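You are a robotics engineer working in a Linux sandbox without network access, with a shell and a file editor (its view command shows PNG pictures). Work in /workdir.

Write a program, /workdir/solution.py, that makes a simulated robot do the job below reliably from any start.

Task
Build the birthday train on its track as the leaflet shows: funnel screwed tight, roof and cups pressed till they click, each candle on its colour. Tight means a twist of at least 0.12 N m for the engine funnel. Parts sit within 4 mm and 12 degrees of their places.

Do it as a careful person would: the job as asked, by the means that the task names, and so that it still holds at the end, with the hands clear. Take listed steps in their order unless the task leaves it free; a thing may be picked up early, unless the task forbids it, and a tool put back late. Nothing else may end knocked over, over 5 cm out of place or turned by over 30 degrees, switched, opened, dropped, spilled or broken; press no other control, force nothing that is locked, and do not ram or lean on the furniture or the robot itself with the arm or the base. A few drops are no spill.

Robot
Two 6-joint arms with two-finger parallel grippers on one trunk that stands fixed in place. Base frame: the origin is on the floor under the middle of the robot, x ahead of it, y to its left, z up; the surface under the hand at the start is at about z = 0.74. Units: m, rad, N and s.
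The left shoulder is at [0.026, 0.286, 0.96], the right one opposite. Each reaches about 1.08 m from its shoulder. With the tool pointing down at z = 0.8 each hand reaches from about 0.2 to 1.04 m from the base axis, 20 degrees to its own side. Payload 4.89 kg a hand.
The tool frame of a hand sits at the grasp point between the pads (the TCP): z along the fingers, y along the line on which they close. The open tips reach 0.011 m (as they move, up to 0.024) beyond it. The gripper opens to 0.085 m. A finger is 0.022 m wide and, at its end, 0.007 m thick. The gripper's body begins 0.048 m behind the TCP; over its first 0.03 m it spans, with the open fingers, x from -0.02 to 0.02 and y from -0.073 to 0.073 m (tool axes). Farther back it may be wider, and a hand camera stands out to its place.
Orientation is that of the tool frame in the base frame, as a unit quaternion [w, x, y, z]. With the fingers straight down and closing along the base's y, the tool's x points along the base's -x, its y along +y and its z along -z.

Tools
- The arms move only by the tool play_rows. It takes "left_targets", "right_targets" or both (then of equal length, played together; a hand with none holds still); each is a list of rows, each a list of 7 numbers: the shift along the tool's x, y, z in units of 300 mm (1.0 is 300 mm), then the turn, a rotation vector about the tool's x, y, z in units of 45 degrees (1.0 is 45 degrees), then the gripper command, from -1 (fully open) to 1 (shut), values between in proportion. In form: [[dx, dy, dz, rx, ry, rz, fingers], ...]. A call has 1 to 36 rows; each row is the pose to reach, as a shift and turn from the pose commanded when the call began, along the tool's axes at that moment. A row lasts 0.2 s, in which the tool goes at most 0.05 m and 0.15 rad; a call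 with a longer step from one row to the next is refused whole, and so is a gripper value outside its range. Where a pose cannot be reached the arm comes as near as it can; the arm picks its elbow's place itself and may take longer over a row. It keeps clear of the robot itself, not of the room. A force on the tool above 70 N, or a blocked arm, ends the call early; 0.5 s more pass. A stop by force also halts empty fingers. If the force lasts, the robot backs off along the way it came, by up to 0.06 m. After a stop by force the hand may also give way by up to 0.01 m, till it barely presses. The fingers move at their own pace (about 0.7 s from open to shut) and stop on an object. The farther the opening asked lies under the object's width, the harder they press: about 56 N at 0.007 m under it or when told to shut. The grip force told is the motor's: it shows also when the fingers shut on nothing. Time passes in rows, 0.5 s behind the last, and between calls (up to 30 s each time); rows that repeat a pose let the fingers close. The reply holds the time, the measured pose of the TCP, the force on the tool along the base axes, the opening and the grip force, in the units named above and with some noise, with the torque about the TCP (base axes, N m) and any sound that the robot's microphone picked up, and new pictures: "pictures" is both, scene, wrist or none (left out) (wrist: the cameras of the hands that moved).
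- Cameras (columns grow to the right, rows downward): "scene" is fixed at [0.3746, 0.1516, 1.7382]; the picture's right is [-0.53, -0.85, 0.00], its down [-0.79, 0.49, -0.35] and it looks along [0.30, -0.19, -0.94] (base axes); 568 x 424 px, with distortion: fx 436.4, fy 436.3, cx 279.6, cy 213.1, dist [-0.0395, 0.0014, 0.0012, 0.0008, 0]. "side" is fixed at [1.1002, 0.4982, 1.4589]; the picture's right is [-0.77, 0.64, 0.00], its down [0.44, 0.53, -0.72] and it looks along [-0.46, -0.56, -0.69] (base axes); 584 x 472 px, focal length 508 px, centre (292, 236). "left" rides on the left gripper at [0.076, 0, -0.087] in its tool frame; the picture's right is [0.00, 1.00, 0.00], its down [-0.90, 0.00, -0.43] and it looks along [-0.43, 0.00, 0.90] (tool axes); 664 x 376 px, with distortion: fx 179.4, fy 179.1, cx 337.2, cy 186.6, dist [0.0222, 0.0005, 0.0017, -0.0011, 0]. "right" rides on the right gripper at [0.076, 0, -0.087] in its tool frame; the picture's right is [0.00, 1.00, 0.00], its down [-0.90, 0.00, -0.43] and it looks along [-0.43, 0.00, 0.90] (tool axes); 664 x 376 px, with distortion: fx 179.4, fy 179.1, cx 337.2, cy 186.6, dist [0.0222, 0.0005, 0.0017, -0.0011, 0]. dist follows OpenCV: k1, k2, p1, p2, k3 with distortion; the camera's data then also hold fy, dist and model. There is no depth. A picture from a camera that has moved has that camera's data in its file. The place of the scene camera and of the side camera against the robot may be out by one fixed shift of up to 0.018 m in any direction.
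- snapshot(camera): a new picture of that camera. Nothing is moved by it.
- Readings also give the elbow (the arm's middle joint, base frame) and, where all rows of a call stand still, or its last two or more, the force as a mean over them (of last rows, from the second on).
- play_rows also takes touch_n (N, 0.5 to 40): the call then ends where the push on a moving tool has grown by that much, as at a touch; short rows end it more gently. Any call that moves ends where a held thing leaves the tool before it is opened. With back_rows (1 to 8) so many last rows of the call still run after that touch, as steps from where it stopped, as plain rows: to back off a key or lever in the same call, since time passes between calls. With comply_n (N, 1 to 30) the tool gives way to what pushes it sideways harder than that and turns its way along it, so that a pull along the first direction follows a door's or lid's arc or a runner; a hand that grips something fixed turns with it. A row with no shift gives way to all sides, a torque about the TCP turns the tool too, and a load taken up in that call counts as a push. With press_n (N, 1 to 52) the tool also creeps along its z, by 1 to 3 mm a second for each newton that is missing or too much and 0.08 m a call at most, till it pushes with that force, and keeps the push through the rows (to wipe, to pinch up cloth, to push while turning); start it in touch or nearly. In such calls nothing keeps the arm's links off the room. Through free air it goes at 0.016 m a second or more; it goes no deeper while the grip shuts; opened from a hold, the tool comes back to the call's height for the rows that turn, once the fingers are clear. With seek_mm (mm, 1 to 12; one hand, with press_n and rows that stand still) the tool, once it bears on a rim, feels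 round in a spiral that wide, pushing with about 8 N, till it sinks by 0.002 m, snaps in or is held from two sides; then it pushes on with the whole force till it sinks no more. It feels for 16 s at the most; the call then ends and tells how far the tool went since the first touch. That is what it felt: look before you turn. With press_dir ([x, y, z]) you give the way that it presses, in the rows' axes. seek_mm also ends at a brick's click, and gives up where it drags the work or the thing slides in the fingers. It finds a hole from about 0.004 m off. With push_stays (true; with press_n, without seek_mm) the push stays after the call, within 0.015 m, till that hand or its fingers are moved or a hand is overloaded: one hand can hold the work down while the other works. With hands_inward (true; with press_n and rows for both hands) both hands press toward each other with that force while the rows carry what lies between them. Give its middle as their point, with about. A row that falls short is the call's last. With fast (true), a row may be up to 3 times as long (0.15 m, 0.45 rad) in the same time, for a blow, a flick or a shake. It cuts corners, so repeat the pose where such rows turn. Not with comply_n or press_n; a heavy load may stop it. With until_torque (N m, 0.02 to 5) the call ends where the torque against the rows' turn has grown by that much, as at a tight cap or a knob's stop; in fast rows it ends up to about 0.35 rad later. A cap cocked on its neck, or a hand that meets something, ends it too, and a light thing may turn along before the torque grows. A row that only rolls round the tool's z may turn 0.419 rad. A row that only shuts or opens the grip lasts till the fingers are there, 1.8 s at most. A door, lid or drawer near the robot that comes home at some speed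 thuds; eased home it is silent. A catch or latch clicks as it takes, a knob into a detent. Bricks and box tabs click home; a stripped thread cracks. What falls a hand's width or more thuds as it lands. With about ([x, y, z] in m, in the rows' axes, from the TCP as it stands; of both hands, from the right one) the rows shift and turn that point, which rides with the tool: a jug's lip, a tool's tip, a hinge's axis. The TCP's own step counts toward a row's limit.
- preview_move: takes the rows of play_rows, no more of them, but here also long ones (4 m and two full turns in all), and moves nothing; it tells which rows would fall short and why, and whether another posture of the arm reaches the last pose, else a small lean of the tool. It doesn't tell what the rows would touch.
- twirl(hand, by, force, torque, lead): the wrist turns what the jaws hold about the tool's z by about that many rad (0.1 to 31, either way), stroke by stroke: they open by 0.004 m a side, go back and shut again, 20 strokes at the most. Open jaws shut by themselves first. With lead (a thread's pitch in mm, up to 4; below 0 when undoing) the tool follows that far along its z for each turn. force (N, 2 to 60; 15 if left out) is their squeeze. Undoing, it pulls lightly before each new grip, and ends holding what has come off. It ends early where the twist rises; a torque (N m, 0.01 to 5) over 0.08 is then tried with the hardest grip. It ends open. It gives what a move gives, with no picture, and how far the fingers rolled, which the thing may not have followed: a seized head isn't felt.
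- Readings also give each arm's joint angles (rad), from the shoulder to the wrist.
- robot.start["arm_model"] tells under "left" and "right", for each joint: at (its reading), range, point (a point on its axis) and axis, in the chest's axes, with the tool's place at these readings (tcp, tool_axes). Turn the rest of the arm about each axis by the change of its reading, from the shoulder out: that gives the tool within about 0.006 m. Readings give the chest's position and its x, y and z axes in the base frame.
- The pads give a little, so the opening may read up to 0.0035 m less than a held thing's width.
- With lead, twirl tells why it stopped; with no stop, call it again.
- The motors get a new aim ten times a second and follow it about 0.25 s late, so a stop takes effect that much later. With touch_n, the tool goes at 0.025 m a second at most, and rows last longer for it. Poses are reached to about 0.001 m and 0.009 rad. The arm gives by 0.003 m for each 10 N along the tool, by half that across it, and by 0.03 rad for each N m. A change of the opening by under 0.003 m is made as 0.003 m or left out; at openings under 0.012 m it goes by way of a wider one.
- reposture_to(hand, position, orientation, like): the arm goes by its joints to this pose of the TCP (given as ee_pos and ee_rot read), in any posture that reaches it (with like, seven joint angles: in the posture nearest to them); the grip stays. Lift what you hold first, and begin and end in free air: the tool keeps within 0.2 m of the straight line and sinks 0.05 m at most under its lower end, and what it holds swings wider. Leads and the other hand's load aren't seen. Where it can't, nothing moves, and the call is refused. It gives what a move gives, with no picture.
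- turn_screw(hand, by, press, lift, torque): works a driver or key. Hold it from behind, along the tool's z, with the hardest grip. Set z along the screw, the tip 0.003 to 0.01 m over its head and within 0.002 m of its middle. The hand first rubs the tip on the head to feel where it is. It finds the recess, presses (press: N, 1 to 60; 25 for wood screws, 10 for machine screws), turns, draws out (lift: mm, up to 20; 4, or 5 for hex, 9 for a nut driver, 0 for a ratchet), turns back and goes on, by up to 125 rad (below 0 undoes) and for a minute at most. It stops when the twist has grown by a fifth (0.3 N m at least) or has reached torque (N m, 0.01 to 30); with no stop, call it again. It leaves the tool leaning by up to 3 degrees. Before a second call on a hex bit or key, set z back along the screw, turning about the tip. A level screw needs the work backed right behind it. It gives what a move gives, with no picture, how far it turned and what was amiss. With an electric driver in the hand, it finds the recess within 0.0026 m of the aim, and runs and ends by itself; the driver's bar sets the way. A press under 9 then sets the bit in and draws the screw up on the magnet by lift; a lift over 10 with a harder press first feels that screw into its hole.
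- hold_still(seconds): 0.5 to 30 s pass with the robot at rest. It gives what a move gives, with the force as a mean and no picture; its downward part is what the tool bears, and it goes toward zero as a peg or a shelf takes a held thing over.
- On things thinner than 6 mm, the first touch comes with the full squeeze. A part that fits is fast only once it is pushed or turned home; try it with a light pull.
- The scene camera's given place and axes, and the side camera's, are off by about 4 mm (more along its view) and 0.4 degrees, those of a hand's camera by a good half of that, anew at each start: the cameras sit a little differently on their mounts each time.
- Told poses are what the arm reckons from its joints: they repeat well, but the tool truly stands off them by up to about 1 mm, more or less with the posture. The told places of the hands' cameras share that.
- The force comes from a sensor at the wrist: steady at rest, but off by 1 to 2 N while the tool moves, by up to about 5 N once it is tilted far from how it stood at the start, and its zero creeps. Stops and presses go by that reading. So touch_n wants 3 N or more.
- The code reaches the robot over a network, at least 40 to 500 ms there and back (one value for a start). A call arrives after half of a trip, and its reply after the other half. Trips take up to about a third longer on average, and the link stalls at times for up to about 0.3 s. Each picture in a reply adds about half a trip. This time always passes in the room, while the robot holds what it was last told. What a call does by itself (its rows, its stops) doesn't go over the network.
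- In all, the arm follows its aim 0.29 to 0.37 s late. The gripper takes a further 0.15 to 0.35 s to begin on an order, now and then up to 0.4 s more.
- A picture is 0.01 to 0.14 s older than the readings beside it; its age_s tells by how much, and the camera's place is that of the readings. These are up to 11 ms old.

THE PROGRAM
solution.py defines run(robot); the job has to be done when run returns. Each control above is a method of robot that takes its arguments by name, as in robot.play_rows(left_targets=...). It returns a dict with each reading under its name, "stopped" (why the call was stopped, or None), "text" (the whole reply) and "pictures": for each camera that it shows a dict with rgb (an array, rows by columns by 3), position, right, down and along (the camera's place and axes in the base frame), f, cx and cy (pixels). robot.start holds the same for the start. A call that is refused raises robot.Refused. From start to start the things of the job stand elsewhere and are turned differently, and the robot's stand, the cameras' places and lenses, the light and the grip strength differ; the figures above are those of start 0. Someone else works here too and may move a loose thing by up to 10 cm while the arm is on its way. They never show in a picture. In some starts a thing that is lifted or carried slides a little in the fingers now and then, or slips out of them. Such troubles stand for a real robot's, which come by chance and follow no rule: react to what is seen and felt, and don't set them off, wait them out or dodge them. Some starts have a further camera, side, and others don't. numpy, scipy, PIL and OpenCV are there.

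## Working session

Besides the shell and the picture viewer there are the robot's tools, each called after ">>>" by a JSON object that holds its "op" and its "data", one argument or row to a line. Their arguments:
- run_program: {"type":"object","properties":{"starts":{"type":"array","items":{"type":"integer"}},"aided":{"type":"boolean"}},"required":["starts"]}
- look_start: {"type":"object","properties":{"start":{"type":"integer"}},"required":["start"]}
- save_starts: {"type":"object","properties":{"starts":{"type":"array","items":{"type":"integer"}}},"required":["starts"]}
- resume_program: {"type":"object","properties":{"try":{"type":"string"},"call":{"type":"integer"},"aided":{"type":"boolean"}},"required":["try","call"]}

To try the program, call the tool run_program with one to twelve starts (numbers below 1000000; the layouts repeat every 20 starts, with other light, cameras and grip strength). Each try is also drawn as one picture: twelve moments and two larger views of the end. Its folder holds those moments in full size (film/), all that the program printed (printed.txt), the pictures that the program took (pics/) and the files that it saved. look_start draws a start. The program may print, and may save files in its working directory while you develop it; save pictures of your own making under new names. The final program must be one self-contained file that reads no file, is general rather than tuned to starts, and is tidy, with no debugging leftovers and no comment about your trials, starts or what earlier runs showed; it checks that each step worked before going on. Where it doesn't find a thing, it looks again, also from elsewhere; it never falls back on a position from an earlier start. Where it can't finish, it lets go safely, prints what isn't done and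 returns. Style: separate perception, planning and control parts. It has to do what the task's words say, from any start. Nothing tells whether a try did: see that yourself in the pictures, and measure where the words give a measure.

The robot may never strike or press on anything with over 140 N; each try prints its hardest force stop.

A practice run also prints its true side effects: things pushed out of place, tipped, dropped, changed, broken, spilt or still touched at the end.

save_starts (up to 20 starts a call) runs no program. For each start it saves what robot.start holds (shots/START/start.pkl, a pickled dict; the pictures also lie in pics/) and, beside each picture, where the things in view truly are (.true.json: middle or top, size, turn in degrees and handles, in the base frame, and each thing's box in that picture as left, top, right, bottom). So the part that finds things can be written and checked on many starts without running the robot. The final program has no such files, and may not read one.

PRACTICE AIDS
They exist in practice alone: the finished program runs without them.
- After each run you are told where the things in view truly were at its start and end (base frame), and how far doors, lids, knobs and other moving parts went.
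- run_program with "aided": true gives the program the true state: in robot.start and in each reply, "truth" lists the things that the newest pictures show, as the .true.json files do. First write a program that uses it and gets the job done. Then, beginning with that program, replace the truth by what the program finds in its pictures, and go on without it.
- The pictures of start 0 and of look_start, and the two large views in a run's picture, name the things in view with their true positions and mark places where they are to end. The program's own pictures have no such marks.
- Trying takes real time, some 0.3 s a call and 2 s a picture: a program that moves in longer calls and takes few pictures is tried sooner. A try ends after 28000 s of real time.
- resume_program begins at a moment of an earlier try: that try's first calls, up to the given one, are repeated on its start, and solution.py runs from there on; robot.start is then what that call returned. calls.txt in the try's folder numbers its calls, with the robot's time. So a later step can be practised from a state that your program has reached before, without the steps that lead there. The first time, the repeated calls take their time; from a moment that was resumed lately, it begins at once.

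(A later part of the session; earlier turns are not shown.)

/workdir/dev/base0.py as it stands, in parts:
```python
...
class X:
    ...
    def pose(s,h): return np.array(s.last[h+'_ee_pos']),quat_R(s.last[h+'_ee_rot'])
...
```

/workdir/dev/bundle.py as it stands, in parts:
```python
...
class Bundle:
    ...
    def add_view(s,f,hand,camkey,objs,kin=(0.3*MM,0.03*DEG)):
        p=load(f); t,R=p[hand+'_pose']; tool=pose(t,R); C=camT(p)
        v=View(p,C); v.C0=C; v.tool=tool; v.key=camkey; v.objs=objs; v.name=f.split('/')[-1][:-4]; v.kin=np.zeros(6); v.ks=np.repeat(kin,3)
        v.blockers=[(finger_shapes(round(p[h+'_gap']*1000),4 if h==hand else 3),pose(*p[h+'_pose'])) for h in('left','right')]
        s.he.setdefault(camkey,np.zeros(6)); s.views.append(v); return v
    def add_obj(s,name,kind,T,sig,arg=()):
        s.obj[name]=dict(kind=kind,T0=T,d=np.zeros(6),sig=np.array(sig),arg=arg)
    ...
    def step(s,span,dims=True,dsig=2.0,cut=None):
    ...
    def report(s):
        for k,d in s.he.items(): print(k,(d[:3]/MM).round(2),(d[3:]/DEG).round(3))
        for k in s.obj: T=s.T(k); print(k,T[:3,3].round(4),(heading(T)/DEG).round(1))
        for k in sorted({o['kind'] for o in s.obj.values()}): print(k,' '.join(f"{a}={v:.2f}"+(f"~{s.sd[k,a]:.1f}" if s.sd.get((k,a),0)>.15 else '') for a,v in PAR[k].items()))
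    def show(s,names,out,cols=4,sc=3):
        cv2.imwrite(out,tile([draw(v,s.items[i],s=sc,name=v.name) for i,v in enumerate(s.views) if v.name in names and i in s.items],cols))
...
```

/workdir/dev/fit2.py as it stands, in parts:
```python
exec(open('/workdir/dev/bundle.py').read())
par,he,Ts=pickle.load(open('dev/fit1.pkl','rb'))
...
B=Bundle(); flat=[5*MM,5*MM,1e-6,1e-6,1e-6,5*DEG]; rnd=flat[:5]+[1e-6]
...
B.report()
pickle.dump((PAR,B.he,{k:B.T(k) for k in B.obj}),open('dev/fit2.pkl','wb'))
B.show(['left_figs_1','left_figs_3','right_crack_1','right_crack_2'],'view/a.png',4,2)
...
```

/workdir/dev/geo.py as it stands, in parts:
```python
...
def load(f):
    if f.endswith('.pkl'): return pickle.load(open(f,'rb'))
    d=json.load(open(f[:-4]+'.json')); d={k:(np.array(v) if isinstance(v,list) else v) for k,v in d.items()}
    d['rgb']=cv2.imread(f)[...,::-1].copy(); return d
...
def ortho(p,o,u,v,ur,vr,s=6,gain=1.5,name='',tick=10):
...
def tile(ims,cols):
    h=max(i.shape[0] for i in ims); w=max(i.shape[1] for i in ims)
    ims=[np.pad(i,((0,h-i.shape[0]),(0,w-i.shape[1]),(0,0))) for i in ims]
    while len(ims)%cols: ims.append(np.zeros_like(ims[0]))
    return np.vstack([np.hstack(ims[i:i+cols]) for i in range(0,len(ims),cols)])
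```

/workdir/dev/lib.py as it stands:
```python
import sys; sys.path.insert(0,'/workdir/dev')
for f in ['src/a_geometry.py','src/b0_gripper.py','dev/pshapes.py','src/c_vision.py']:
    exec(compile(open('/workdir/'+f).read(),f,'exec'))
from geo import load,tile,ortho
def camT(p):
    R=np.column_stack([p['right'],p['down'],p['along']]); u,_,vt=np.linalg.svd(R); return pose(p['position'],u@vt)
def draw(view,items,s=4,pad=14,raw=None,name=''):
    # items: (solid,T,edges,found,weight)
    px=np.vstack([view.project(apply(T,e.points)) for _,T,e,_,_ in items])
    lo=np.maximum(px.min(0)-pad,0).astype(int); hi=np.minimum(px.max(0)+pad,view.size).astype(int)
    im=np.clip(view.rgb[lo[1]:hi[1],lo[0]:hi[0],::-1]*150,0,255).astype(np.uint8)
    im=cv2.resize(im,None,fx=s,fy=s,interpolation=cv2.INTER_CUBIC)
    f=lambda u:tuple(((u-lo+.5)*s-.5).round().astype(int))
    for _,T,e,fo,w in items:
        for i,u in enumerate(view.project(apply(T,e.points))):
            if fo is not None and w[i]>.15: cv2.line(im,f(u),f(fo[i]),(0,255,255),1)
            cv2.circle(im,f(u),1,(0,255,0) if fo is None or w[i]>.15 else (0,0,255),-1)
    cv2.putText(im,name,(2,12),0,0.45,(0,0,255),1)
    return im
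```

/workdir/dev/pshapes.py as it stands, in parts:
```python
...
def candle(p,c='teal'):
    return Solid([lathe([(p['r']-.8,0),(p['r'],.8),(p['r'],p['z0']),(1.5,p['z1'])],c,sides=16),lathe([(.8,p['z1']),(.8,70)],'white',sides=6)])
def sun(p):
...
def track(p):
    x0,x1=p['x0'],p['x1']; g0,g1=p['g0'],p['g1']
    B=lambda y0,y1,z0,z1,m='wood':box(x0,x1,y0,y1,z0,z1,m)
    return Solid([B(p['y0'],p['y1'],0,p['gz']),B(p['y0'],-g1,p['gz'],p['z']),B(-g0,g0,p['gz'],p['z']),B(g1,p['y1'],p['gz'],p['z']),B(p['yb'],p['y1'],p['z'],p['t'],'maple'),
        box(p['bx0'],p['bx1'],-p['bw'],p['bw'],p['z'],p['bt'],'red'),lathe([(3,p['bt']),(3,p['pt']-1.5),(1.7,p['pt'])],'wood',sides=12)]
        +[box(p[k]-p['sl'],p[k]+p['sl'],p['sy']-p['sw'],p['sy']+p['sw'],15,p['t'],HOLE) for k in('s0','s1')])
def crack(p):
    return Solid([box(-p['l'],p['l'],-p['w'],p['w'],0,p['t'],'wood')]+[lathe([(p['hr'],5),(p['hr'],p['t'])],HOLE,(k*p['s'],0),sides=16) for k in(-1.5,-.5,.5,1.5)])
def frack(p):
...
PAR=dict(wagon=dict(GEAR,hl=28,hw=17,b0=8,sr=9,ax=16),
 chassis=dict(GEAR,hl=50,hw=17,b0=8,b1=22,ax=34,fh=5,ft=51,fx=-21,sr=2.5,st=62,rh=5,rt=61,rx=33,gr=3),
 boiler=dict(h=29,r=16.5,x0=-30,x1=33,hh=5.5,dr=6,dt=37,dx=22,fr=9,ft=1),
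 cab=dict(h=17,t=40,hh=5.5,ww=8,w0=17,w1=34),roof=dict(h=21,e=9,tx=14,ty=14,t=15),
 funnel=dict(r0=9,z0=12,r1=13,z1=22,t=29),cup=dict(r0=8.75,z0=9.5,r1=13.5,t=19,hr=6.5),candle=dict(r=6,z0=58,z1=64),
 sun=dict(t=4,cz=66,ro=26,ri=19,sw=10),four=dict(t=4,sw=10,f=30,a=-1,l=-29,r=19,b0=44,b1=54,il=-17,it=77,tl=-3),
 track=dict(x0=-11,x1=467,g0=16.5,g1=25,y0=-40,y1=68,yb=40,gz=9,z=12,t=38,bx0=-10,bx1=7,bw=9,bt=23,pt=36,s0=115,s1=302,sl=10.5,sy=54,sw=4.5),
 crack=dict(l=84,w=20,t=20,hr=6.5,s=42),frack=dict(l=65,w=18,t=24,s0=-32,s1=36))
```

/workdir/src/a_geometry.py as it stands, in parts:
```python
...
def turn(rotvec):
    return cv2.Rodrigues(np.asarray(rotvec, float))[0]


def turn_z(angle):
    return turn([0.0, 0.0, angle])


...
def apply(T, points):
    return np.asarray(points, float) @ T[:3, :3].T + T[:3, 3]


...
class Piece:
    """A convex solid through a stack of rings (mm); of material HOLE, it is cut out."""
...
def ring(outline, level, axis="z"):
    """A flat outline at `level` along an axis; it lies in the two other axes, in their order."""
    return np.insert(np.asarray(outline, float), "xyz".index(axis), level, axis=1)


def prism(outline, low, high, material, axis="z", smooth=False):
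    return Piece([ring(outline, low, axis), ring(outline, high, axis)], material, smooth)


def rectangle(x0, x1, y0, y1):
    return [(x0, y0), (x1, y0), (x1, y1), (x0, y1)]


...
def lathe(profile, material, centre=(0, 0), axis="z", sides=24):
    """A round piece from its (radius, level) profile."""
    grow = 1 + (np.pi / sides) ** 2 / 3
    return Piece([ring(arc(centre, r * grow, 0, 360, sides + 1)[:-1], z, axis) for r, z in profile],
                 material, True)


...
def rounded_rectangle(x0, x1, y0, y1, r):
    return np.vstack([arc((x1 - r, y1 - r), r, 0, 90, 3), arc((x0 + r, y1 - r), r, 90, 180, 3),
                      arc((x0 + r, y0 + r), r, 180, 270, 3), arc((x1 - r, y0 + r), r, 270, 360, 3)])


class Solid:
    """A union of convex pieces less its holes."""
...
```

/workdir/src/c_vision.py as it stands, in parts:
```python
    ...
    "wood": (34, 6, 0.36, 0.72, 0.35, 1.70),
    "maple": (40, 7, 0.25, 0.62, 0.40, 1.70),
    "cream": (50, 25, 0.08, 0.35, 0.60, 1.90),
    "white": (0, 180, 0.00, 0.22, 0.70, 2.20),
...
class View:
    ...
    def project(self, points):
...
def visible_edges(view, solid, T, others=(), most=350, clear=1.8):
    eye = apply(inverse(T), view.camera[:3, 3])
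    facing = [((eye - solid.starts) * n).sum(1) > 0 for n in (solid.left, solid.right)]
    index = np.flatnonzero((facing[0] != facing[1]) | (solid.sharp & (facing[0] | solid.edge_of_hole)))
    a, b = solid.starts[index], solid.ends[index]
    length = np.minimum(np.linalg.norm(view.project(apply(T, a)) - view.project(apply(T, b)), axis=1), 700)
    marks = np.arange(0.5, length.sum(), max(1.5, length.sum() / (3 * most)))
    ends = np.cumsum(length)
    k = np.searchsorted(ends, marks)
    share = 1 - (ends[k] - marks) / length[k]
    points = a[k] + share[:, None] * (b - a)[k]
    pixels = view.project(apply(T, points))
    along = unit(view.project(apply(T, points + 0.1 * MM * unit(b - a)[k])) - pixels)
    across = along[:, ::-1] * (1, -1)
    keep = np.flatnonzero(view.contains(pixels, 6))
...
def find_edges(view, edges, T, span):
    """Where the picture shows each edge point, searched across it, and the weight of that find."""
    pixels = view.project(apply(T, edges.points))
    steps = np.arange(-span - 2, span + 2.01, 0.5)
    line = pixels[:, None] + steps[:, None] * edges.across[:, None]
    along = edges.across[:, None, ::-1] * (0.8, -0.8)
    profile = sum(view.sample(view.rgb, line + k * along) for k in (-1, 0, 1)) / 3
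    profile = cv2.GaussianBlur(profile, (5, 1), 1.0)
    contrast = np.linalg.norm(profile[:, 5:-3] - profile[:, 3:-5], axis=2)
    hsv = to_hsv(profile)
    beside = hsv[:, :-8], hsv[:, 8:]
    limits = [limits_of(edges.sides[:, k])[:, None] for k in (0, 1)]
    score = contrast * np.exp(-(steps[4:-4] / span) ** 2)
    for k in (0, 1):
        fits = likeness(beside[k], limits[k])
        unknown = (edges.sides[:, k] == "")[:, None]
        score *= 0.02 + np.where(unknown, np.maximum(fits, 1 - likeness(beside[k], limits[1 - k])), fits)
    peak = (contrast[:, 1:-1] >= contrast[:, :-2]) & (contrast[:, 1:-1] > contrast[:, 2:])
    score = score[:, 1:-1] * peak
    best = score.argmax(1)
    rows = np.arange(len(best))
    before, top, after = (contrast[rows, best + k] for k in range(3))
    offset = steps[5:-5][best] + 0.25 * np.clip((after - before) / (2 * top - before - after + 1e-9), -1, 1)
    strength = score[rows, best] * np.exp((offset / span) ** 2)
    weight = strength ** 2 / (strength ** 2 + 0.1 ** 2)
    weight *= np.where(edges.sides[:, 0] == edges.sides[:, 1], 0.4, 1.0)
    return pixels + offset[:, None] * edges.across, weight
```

View /workdir/view/a.png

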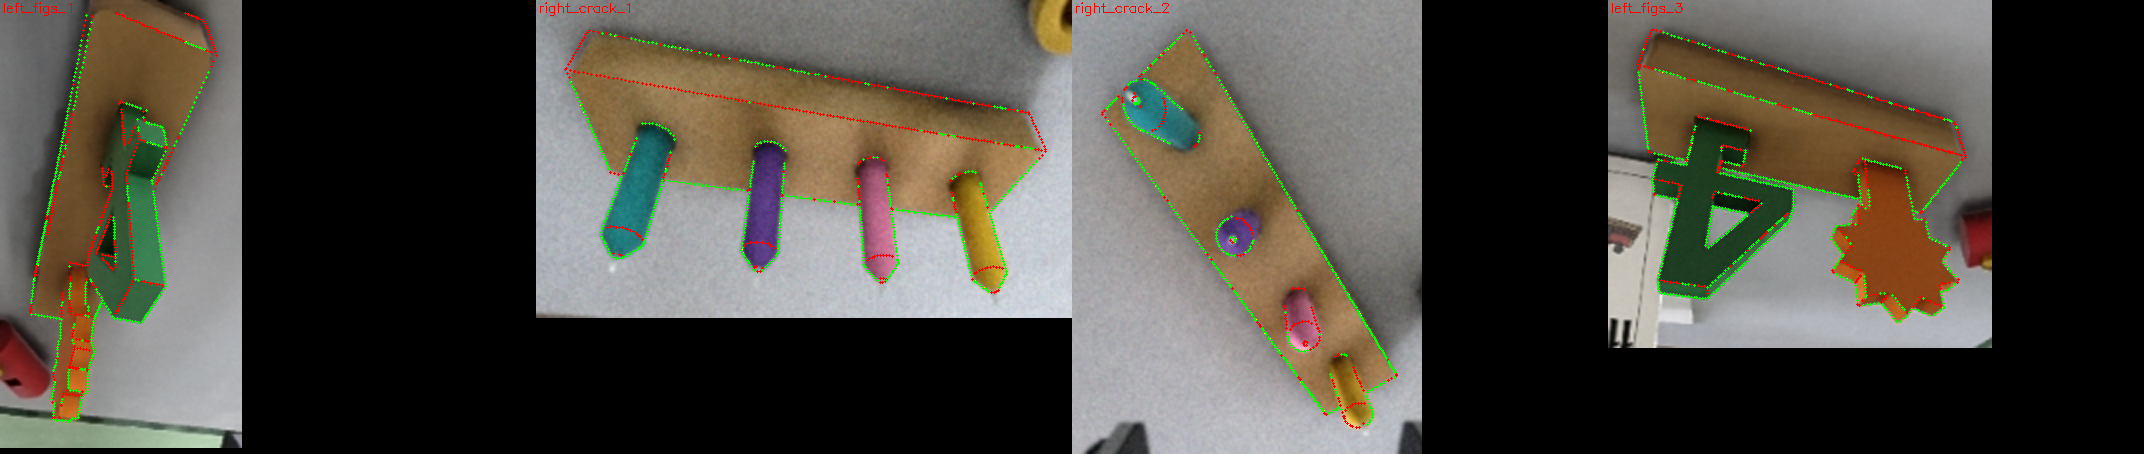

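View /workdir/view/b.png

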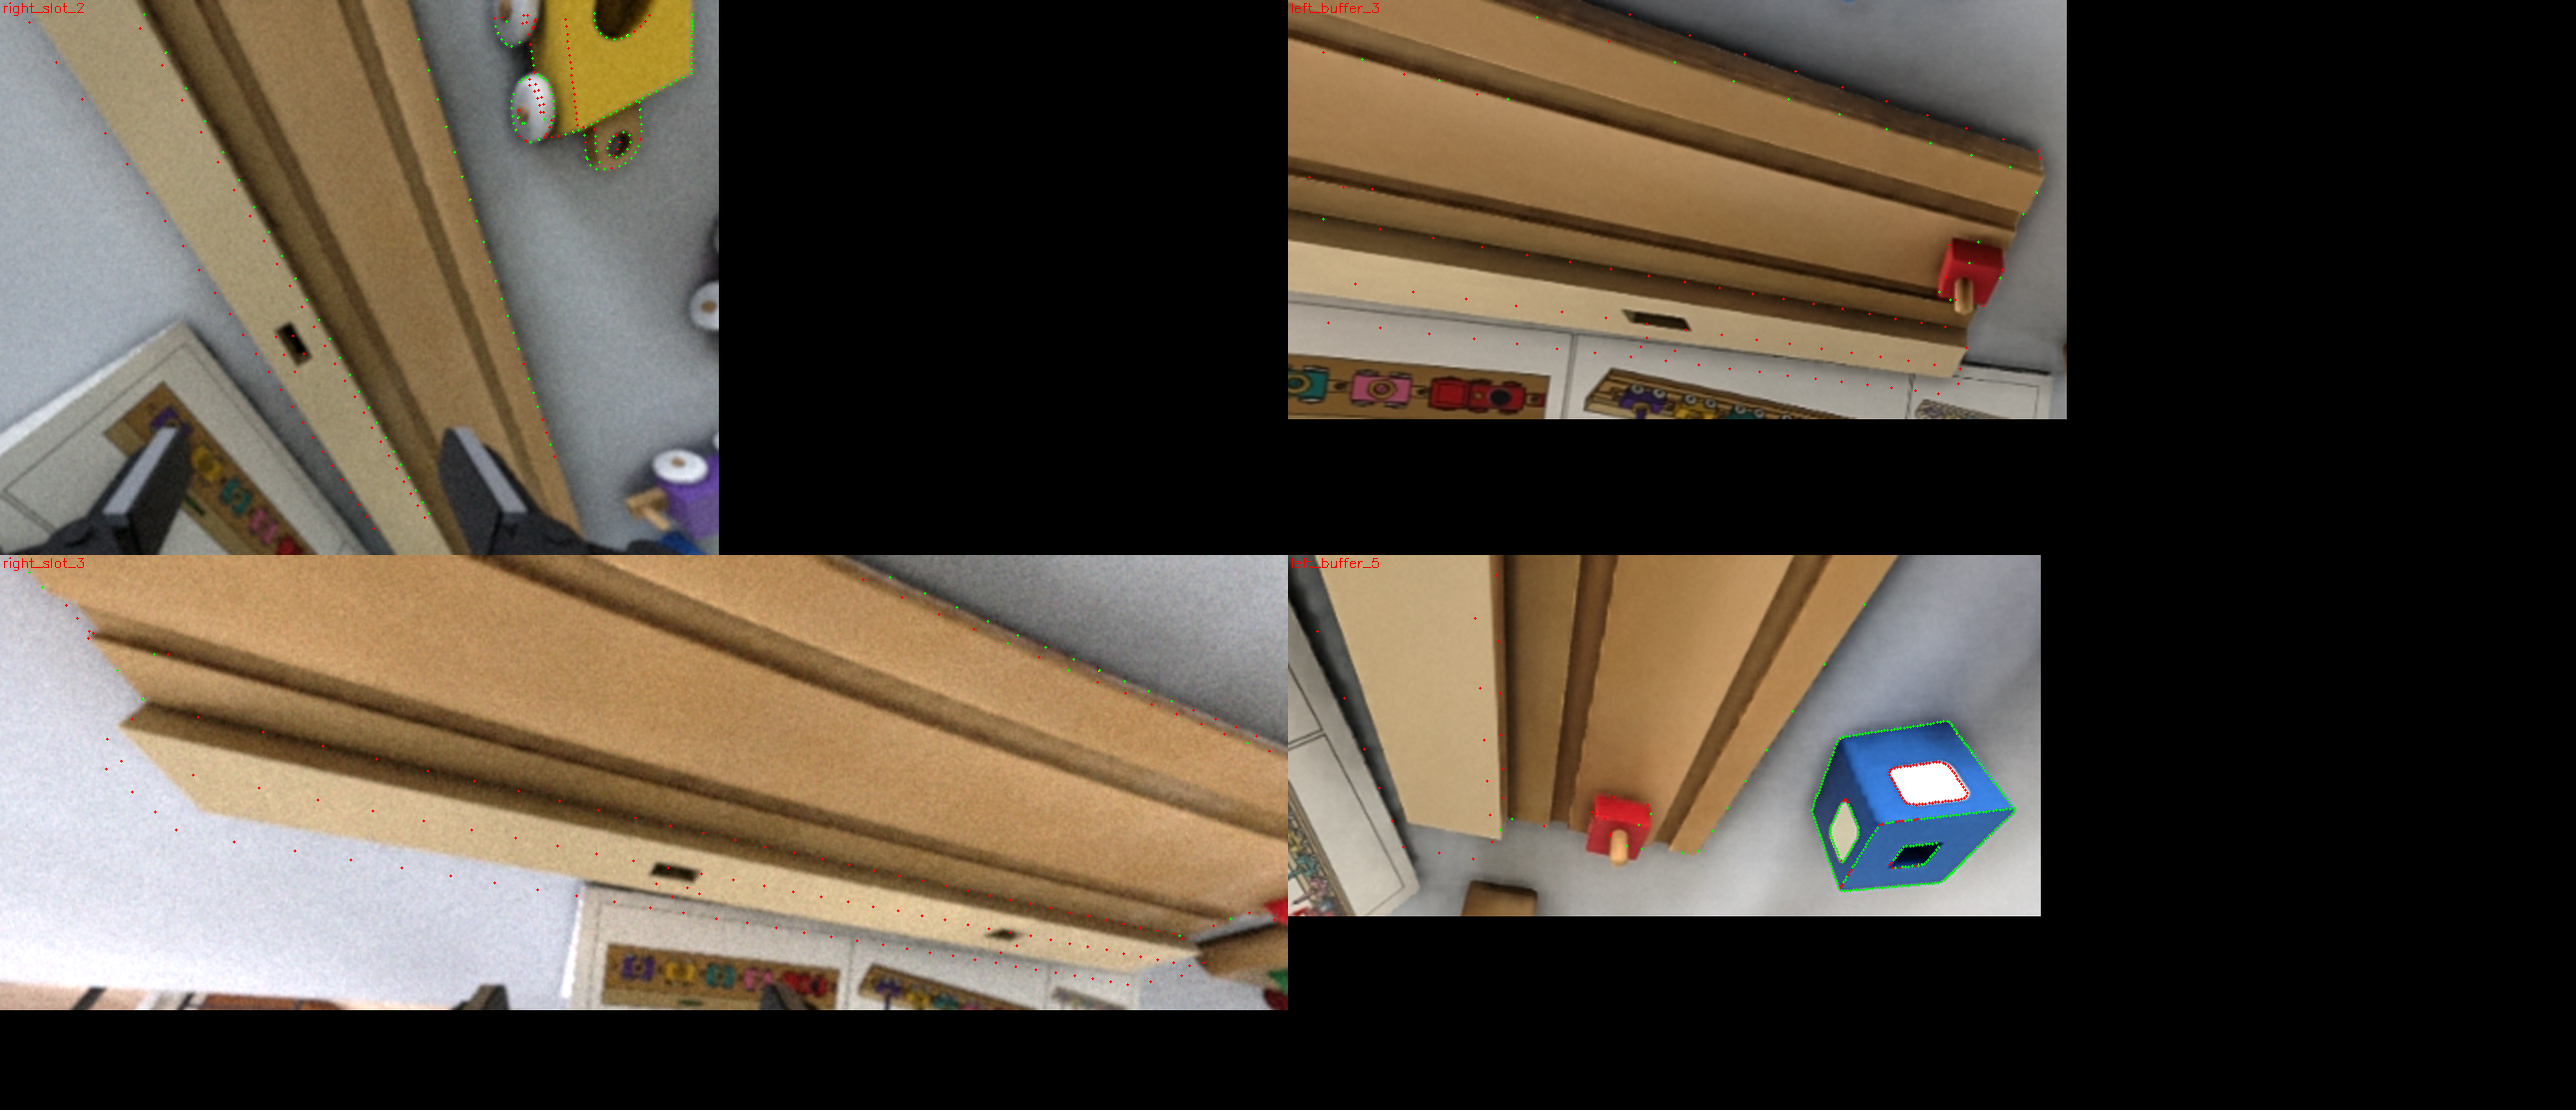

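```bash
cd /workdir; python3 - <<'E'
s=open('src/c_vision.py').read()
s=s.replace('''    length = np.minimum(np.linalg.norm(view.project(apply(T, a)) - view.project(apply(T, b)), axis=1), 700)
    marks = np.arange(0.5, length.sum(), max(1.5, length.sum() / (3 * most)))''','''    length = np.linalg.norm(view.project(apply(T, a)) - view.project(apply(T, b)), axis=1)
    length = np.minimum(length, 60 + np.minimum(length, 600) / 10)
    marks = np.arange(0.5, length.sum(), max(1.5, length.sum() / (3 * most)))''')
s=s.replace('''    "maple":''','''    "groove": (34, 7, 0.36, 0.80, 0.15, 1.30),
    "maple":''')
s=s.replace('''    peak = (contrast''','''        shaded = np.isin(edges.sides[:, k], (HOLE, "groove"))[:, None]
        score *= ~shaded | (beside[k][..., 2] < beside[1 - k][..., 2])
    peak = (contrast''')
open('src/c_vision.py','w').write(s)
s=open('dev/pshapes.py').read()
s=s.replace("B(p['y0'],p['y1'],0,p['gz']),B(p['y0'],-g1,p['gz'],p['z']),B(-g0,g0,p['gz'],p['z']),B(g1,p['y1'],p['gz'],p['z'])","B(p['y0'],-g1,0,p['z']),B(-g0,g0,0,p['z']),B(g1,p['y1'],0,p['z']),B(-g1,-g0,0,p['gz'],'groove'),B(g0,g1,0,p['gz'],'groove')")
s=s.replace("track=dict(x0=-11,x1=467,g0=16.5,g1=25,y0=-40,y1=68,yb=40,gz=9,z=12,t=38,bx0=-10,bx1=7,bw=9,bt=23,pt=36,s0=115,s1=302,sl=10.5,sy=54,sw=4.5)","track=dict(x0=-12,x1=466,g0=16.5,g1=25.5,y0=-40,y1=68,yb=40,gz=10,z=13,t=27,bx0=-11,bx1=7,bw=9.7,bt=24.5,pt=38,s0=112,s1=302,sl=10.5,sy=54,sw=4.5)")
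s=s.replace("(1.5,p['z1'])],c,sides=16),lathe([(.8,p['z1']),(.8,70)],'white',sides=6)]","(1.5,p['z1'])],c,sides=16)]").replace("z0=58,z1=64","z0=63,z1=70")
s=s.replace("Solid([box(-p['l'],p['l'],-p['w'],p['w'],0,p['t'],'wood')]","Solid([prism(rounded_rectangle(-p['l'],p['l'],-p['w'],p['w'],3),0,p['t'],'wood',smooth=True)]")
open('dev/pshapes.py','w').write(s)
E
sed -i "s/B.show(\['left_buffer_3.*/B.show(['left_buffer_3','left_buffer_5','right_slot_2','left_slot_3'],'view\/b.png',2,1.5)/" dev/fit2.py
time python3 dev/fit2.py | tail -15
```

```text
pink [ 0.6102 -0.379   0.745 ] 0.0
yellow [ 0.6519 -0.3761  0.745 ] 0.0
boiler h=30.39~0.2 r=16.44 x0=-27.66 x1=34.69 hh=5.30 dr=5.43 dt=37.79~0.2 dx=23.95 fr=7.80~0.2 ft=2.11~0.2
cab h=16.86 t=40.21 hh=5.36 ww=8.09 w0=18.44 w1=34.79
candle r=5.87 z0=63.65~0.2 z1=70.01~0.2
chassis wr=10.07 wi=18.89 wo=23.28 wz=10.42~0.2 hub=3.25~0.2 eye=12.46 tw=7.43 pin=12.48~0.2 e0=15.46~0.4 e1=20.82~0.2 er=3.94 pl=19.05~0.2 pw=7.03 p0=8.89~0.6 p1=13.60~0.4 pr=2.96 pt=26.97~0.4 hl=49.53 hw=16.69 b0=9.02~0.7 b1=21.63~0.2 ax=33.86 fh=5.10 ft=51.63~0.2 fx=-22.02 sr=2.96 st=61.43~0.3 rh=5.07 rt=61.34~0.2 rx=31.96 gr=2.99
crack l=84.55 w=21.90 t=23.00 hr=6.85 s=42.00
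cup r0=8.75~0.2 z0=10.84~0.2 r1=13.29 t=18.65~0.2 hr=6.53
four t=3.71 sw=9.65 f=29.95~0.4 a=-0.91~0.2 l=-28.85~0.2 r=18.59 b0=44.56~0.2 b1=54.02 il=-18.11~0.4 it=79.82~0.5 tl=-3.97~0.2
frack l=64.75 w=17.88 t=23.24~0.2 s0=-32.00 s1=36.00
funnel r0=8.83 z0=12.43~0.3 r1=12.68 z1=21.54~0.3 t=29.27
roof h=20.99 e=8.06~0.2 tx=13.51 ty=13.46 t=15.01
sun t=3.78 cz=66.27 ro=25.59 ri=18.78 sw=9.83
track x0=-13.94 x1=461.67~0.2 g0=17.14 g1=24.57 y0=-37.45 y1=69.77 yb=39.77 gz=13.91 z=13.93 t=25.03 bx0=-11.57~0.2 bx1=6.51~0.2 bw=9.75 bt=25.03 pt=38.08~0.3 s0=111.86~0.2 s1=300.48~0.2 sl=10.28 sy=54.86 sw=4.31
wagon wr=10.49 wi=18.92 wo=23.52 wz=10.54 hub=2.92 eye=12.02 tw=7.42 pin=11.96 e0=15.27 e1=20.72 er=3.92 pl=18.88 pw=6.71 p0=8.03 p1=13.51 pr=2.95 pt=26.85 hl=28.02 hw=16.97 b0=8.13 sr=9.18 ax=15.97
real	0m22.029s
user	0m38.244s
sys	0m0.884s
```

View /workdir/view/b.png

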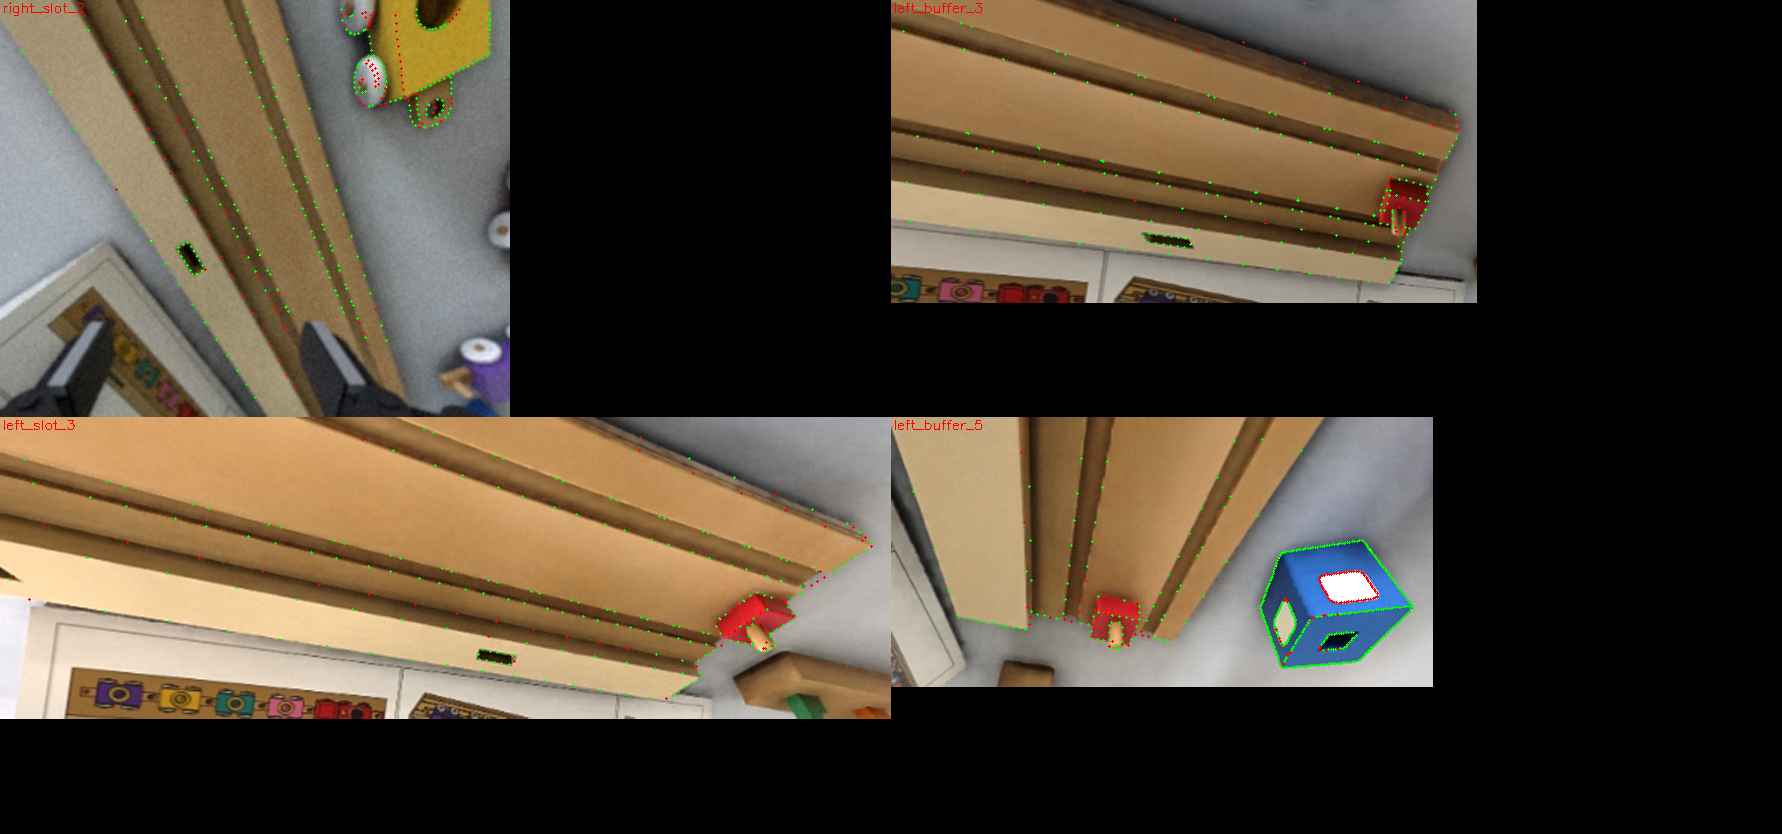

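```bash
cd /workdir; cat >> dev/pshapes.py <<'E'
def leaflet(p):
    l=p['lean']*DEG; R=turn([-l,0,0])
    def sheet(o,y0,y1,m): return Piece([ring(o,y,'y')@R.T for y in(y0,y1)],m)
    return Solid([sheet(rectangle(0,p['w'],0,p['h']),0,2,'paper'),sheet(rectangle(p['a0'],p['a1'],p['b0'],p['b1']),-.2,0,'print'),
       sheet([(p['q0'],p['r0']),(p['q1'],p['r1']),(p['q2'],p['r2']),(p['q3'],p['r3'])],-.2,0,'print')])
PAR['leaflet']=dict(lean=29,w=432,h=310,a0=258,a1=415,b0=25,b1=60,q0=102,r0=40,q1=236,r1=22,q2=245,r2=46,q3=110,r3=62)
E
python3 - <<'E'
s=open('src/c_vision.py').read()
s=s.replace('''    "cream":''','''    "paper": (0, 180, 0.00, 0.18, 0.65, 2.20),
    "print": (36, 8, 0.40, 0.85, 0.30, 1.60),
    "cream":''')
open('src/c_vision.py','w').write(s)
E
cat > dev/fit3.py <<'E'
exec(open('/workdir/dev/bundle.py').read())
par,he,Ts=pickle.load(open('dev/fit2.pkl','rb'))
for k in par:
    if k!='leaflet': PAR[k].update(par[k])
B=Bundle(); flat=[5*MM,5*MM,1e-6,1e-6,1e-6,5*DEG]
P=lambda x,y,a,z=0:pose((x,y,.74+z),turn_z(a*DEG))
B.add_obj('leaflet','leaflet',P(.881,.143,-83.5),[.01,.01,1e-6,1e-6,1e-6,.1])
B.add_obj('wagon','wagon',P(.674,-.013,-90),flat,('pink',));B.add_obj('roof','roof',P(.665,.345,149),flat)
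for k in range(3):
    B.add_view(f'runs/002_start0/pink{k}.pkl','left','L0',['wagon']);B.add_view(f'runs/002_start0/roof{k}.pkl','left','L0',['roof'])
for f in ['002_start0/leaf0']+[f'003_start0/leaf{k}' for k in('00','01','02','10','20','21','22')]: B.add_view(f'runs/{f}.pkl','left','L0',['leaflet'])
B.free=dict(wagon=list(PAR['wagon']),roof=list(PAR['roof']))
for sp_,d in [(14,1),(14,1),(10,1),(8,1),(6,1),(5,1),(4,1),(3,1)]: B.step(sp_,d,dsig=6)
B.report()
B.show(['leaf0','leaf00','leaf02','leaf20','leaf21','leaf22'],'view/b.png',3,1)
T=B.T('leaflet'); R=T[:3,:3]@turn([-PAR['leaflet']['lean']*DEG,0,0])
p=load('runs/002_start0/leaf0.pkl'); 
ims=[]
for f,ur,vr in [('003_start0/leaf00',(-10,230),(170,320)),('003_start0/leaf01',(100,340),(170,320)),('003_start0/leaf21',(80,320),(-10,110)),('003_start0/leaf22',(200,440),(-10,110))]:
    p=load(f'runs/{f}.pkl'); v=[v for v in B.views if v.name==f[-6:]][0]; p['position']=v.camera[:3,3]; p['right'],p['down'],p['along']=v.camera[:3,:3].T
    ims.append(ortho(p,T[:3,3],R[:,0],R[:,2],ur,vr,3,tick=20,gain=1.3))
cv2.imwrite('view/a.png',tile(ims,2))
E
python3 dev/fit3.py | grep -v ^span
```

```text
L0 [-3.26 -0.22  2.4 ] [-0.067  0.446  0.03 ]
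leaflet [0.8725 0.1393 0.74  ] -82.5
wagon [ 0.6744 -0.0142  0.74  ] -90.3
roof [0.6652 0.3442 0.74  ] 149.4
leaflet lean=30.45 w=426.73~0.7 h=308.95~0.3 a0=263.28~0.4 a1=418.47~0.7 b0=28.90~0.2 b1=64.58~0.2 q0=101.74~0.3 r0=40.05~0.2 q1=239.53~0.4 r1=21.87~0.2 q2=250.45~0.4 r2=45.09~0.2 q3=111.58~0.4 r3=63.59~0.2
roof h=20.99 e=8.06 tx=13.51 ty=13.46 t=15.01
wagon wr=10.49 wi=18.92 wo=23.52 wz=10.54 hub=2.92 eye=12.02 tw=7.42 pin=11.96 e0=15.27 e1=20.72 er=3.92 pl=18.88 pw=6.71 p0=8.03 p1=13.51 pr=2.95 pt=26.85 hl=28.02 hw=16.97 b0=8.13 sr=9.18 ax=15.97
```

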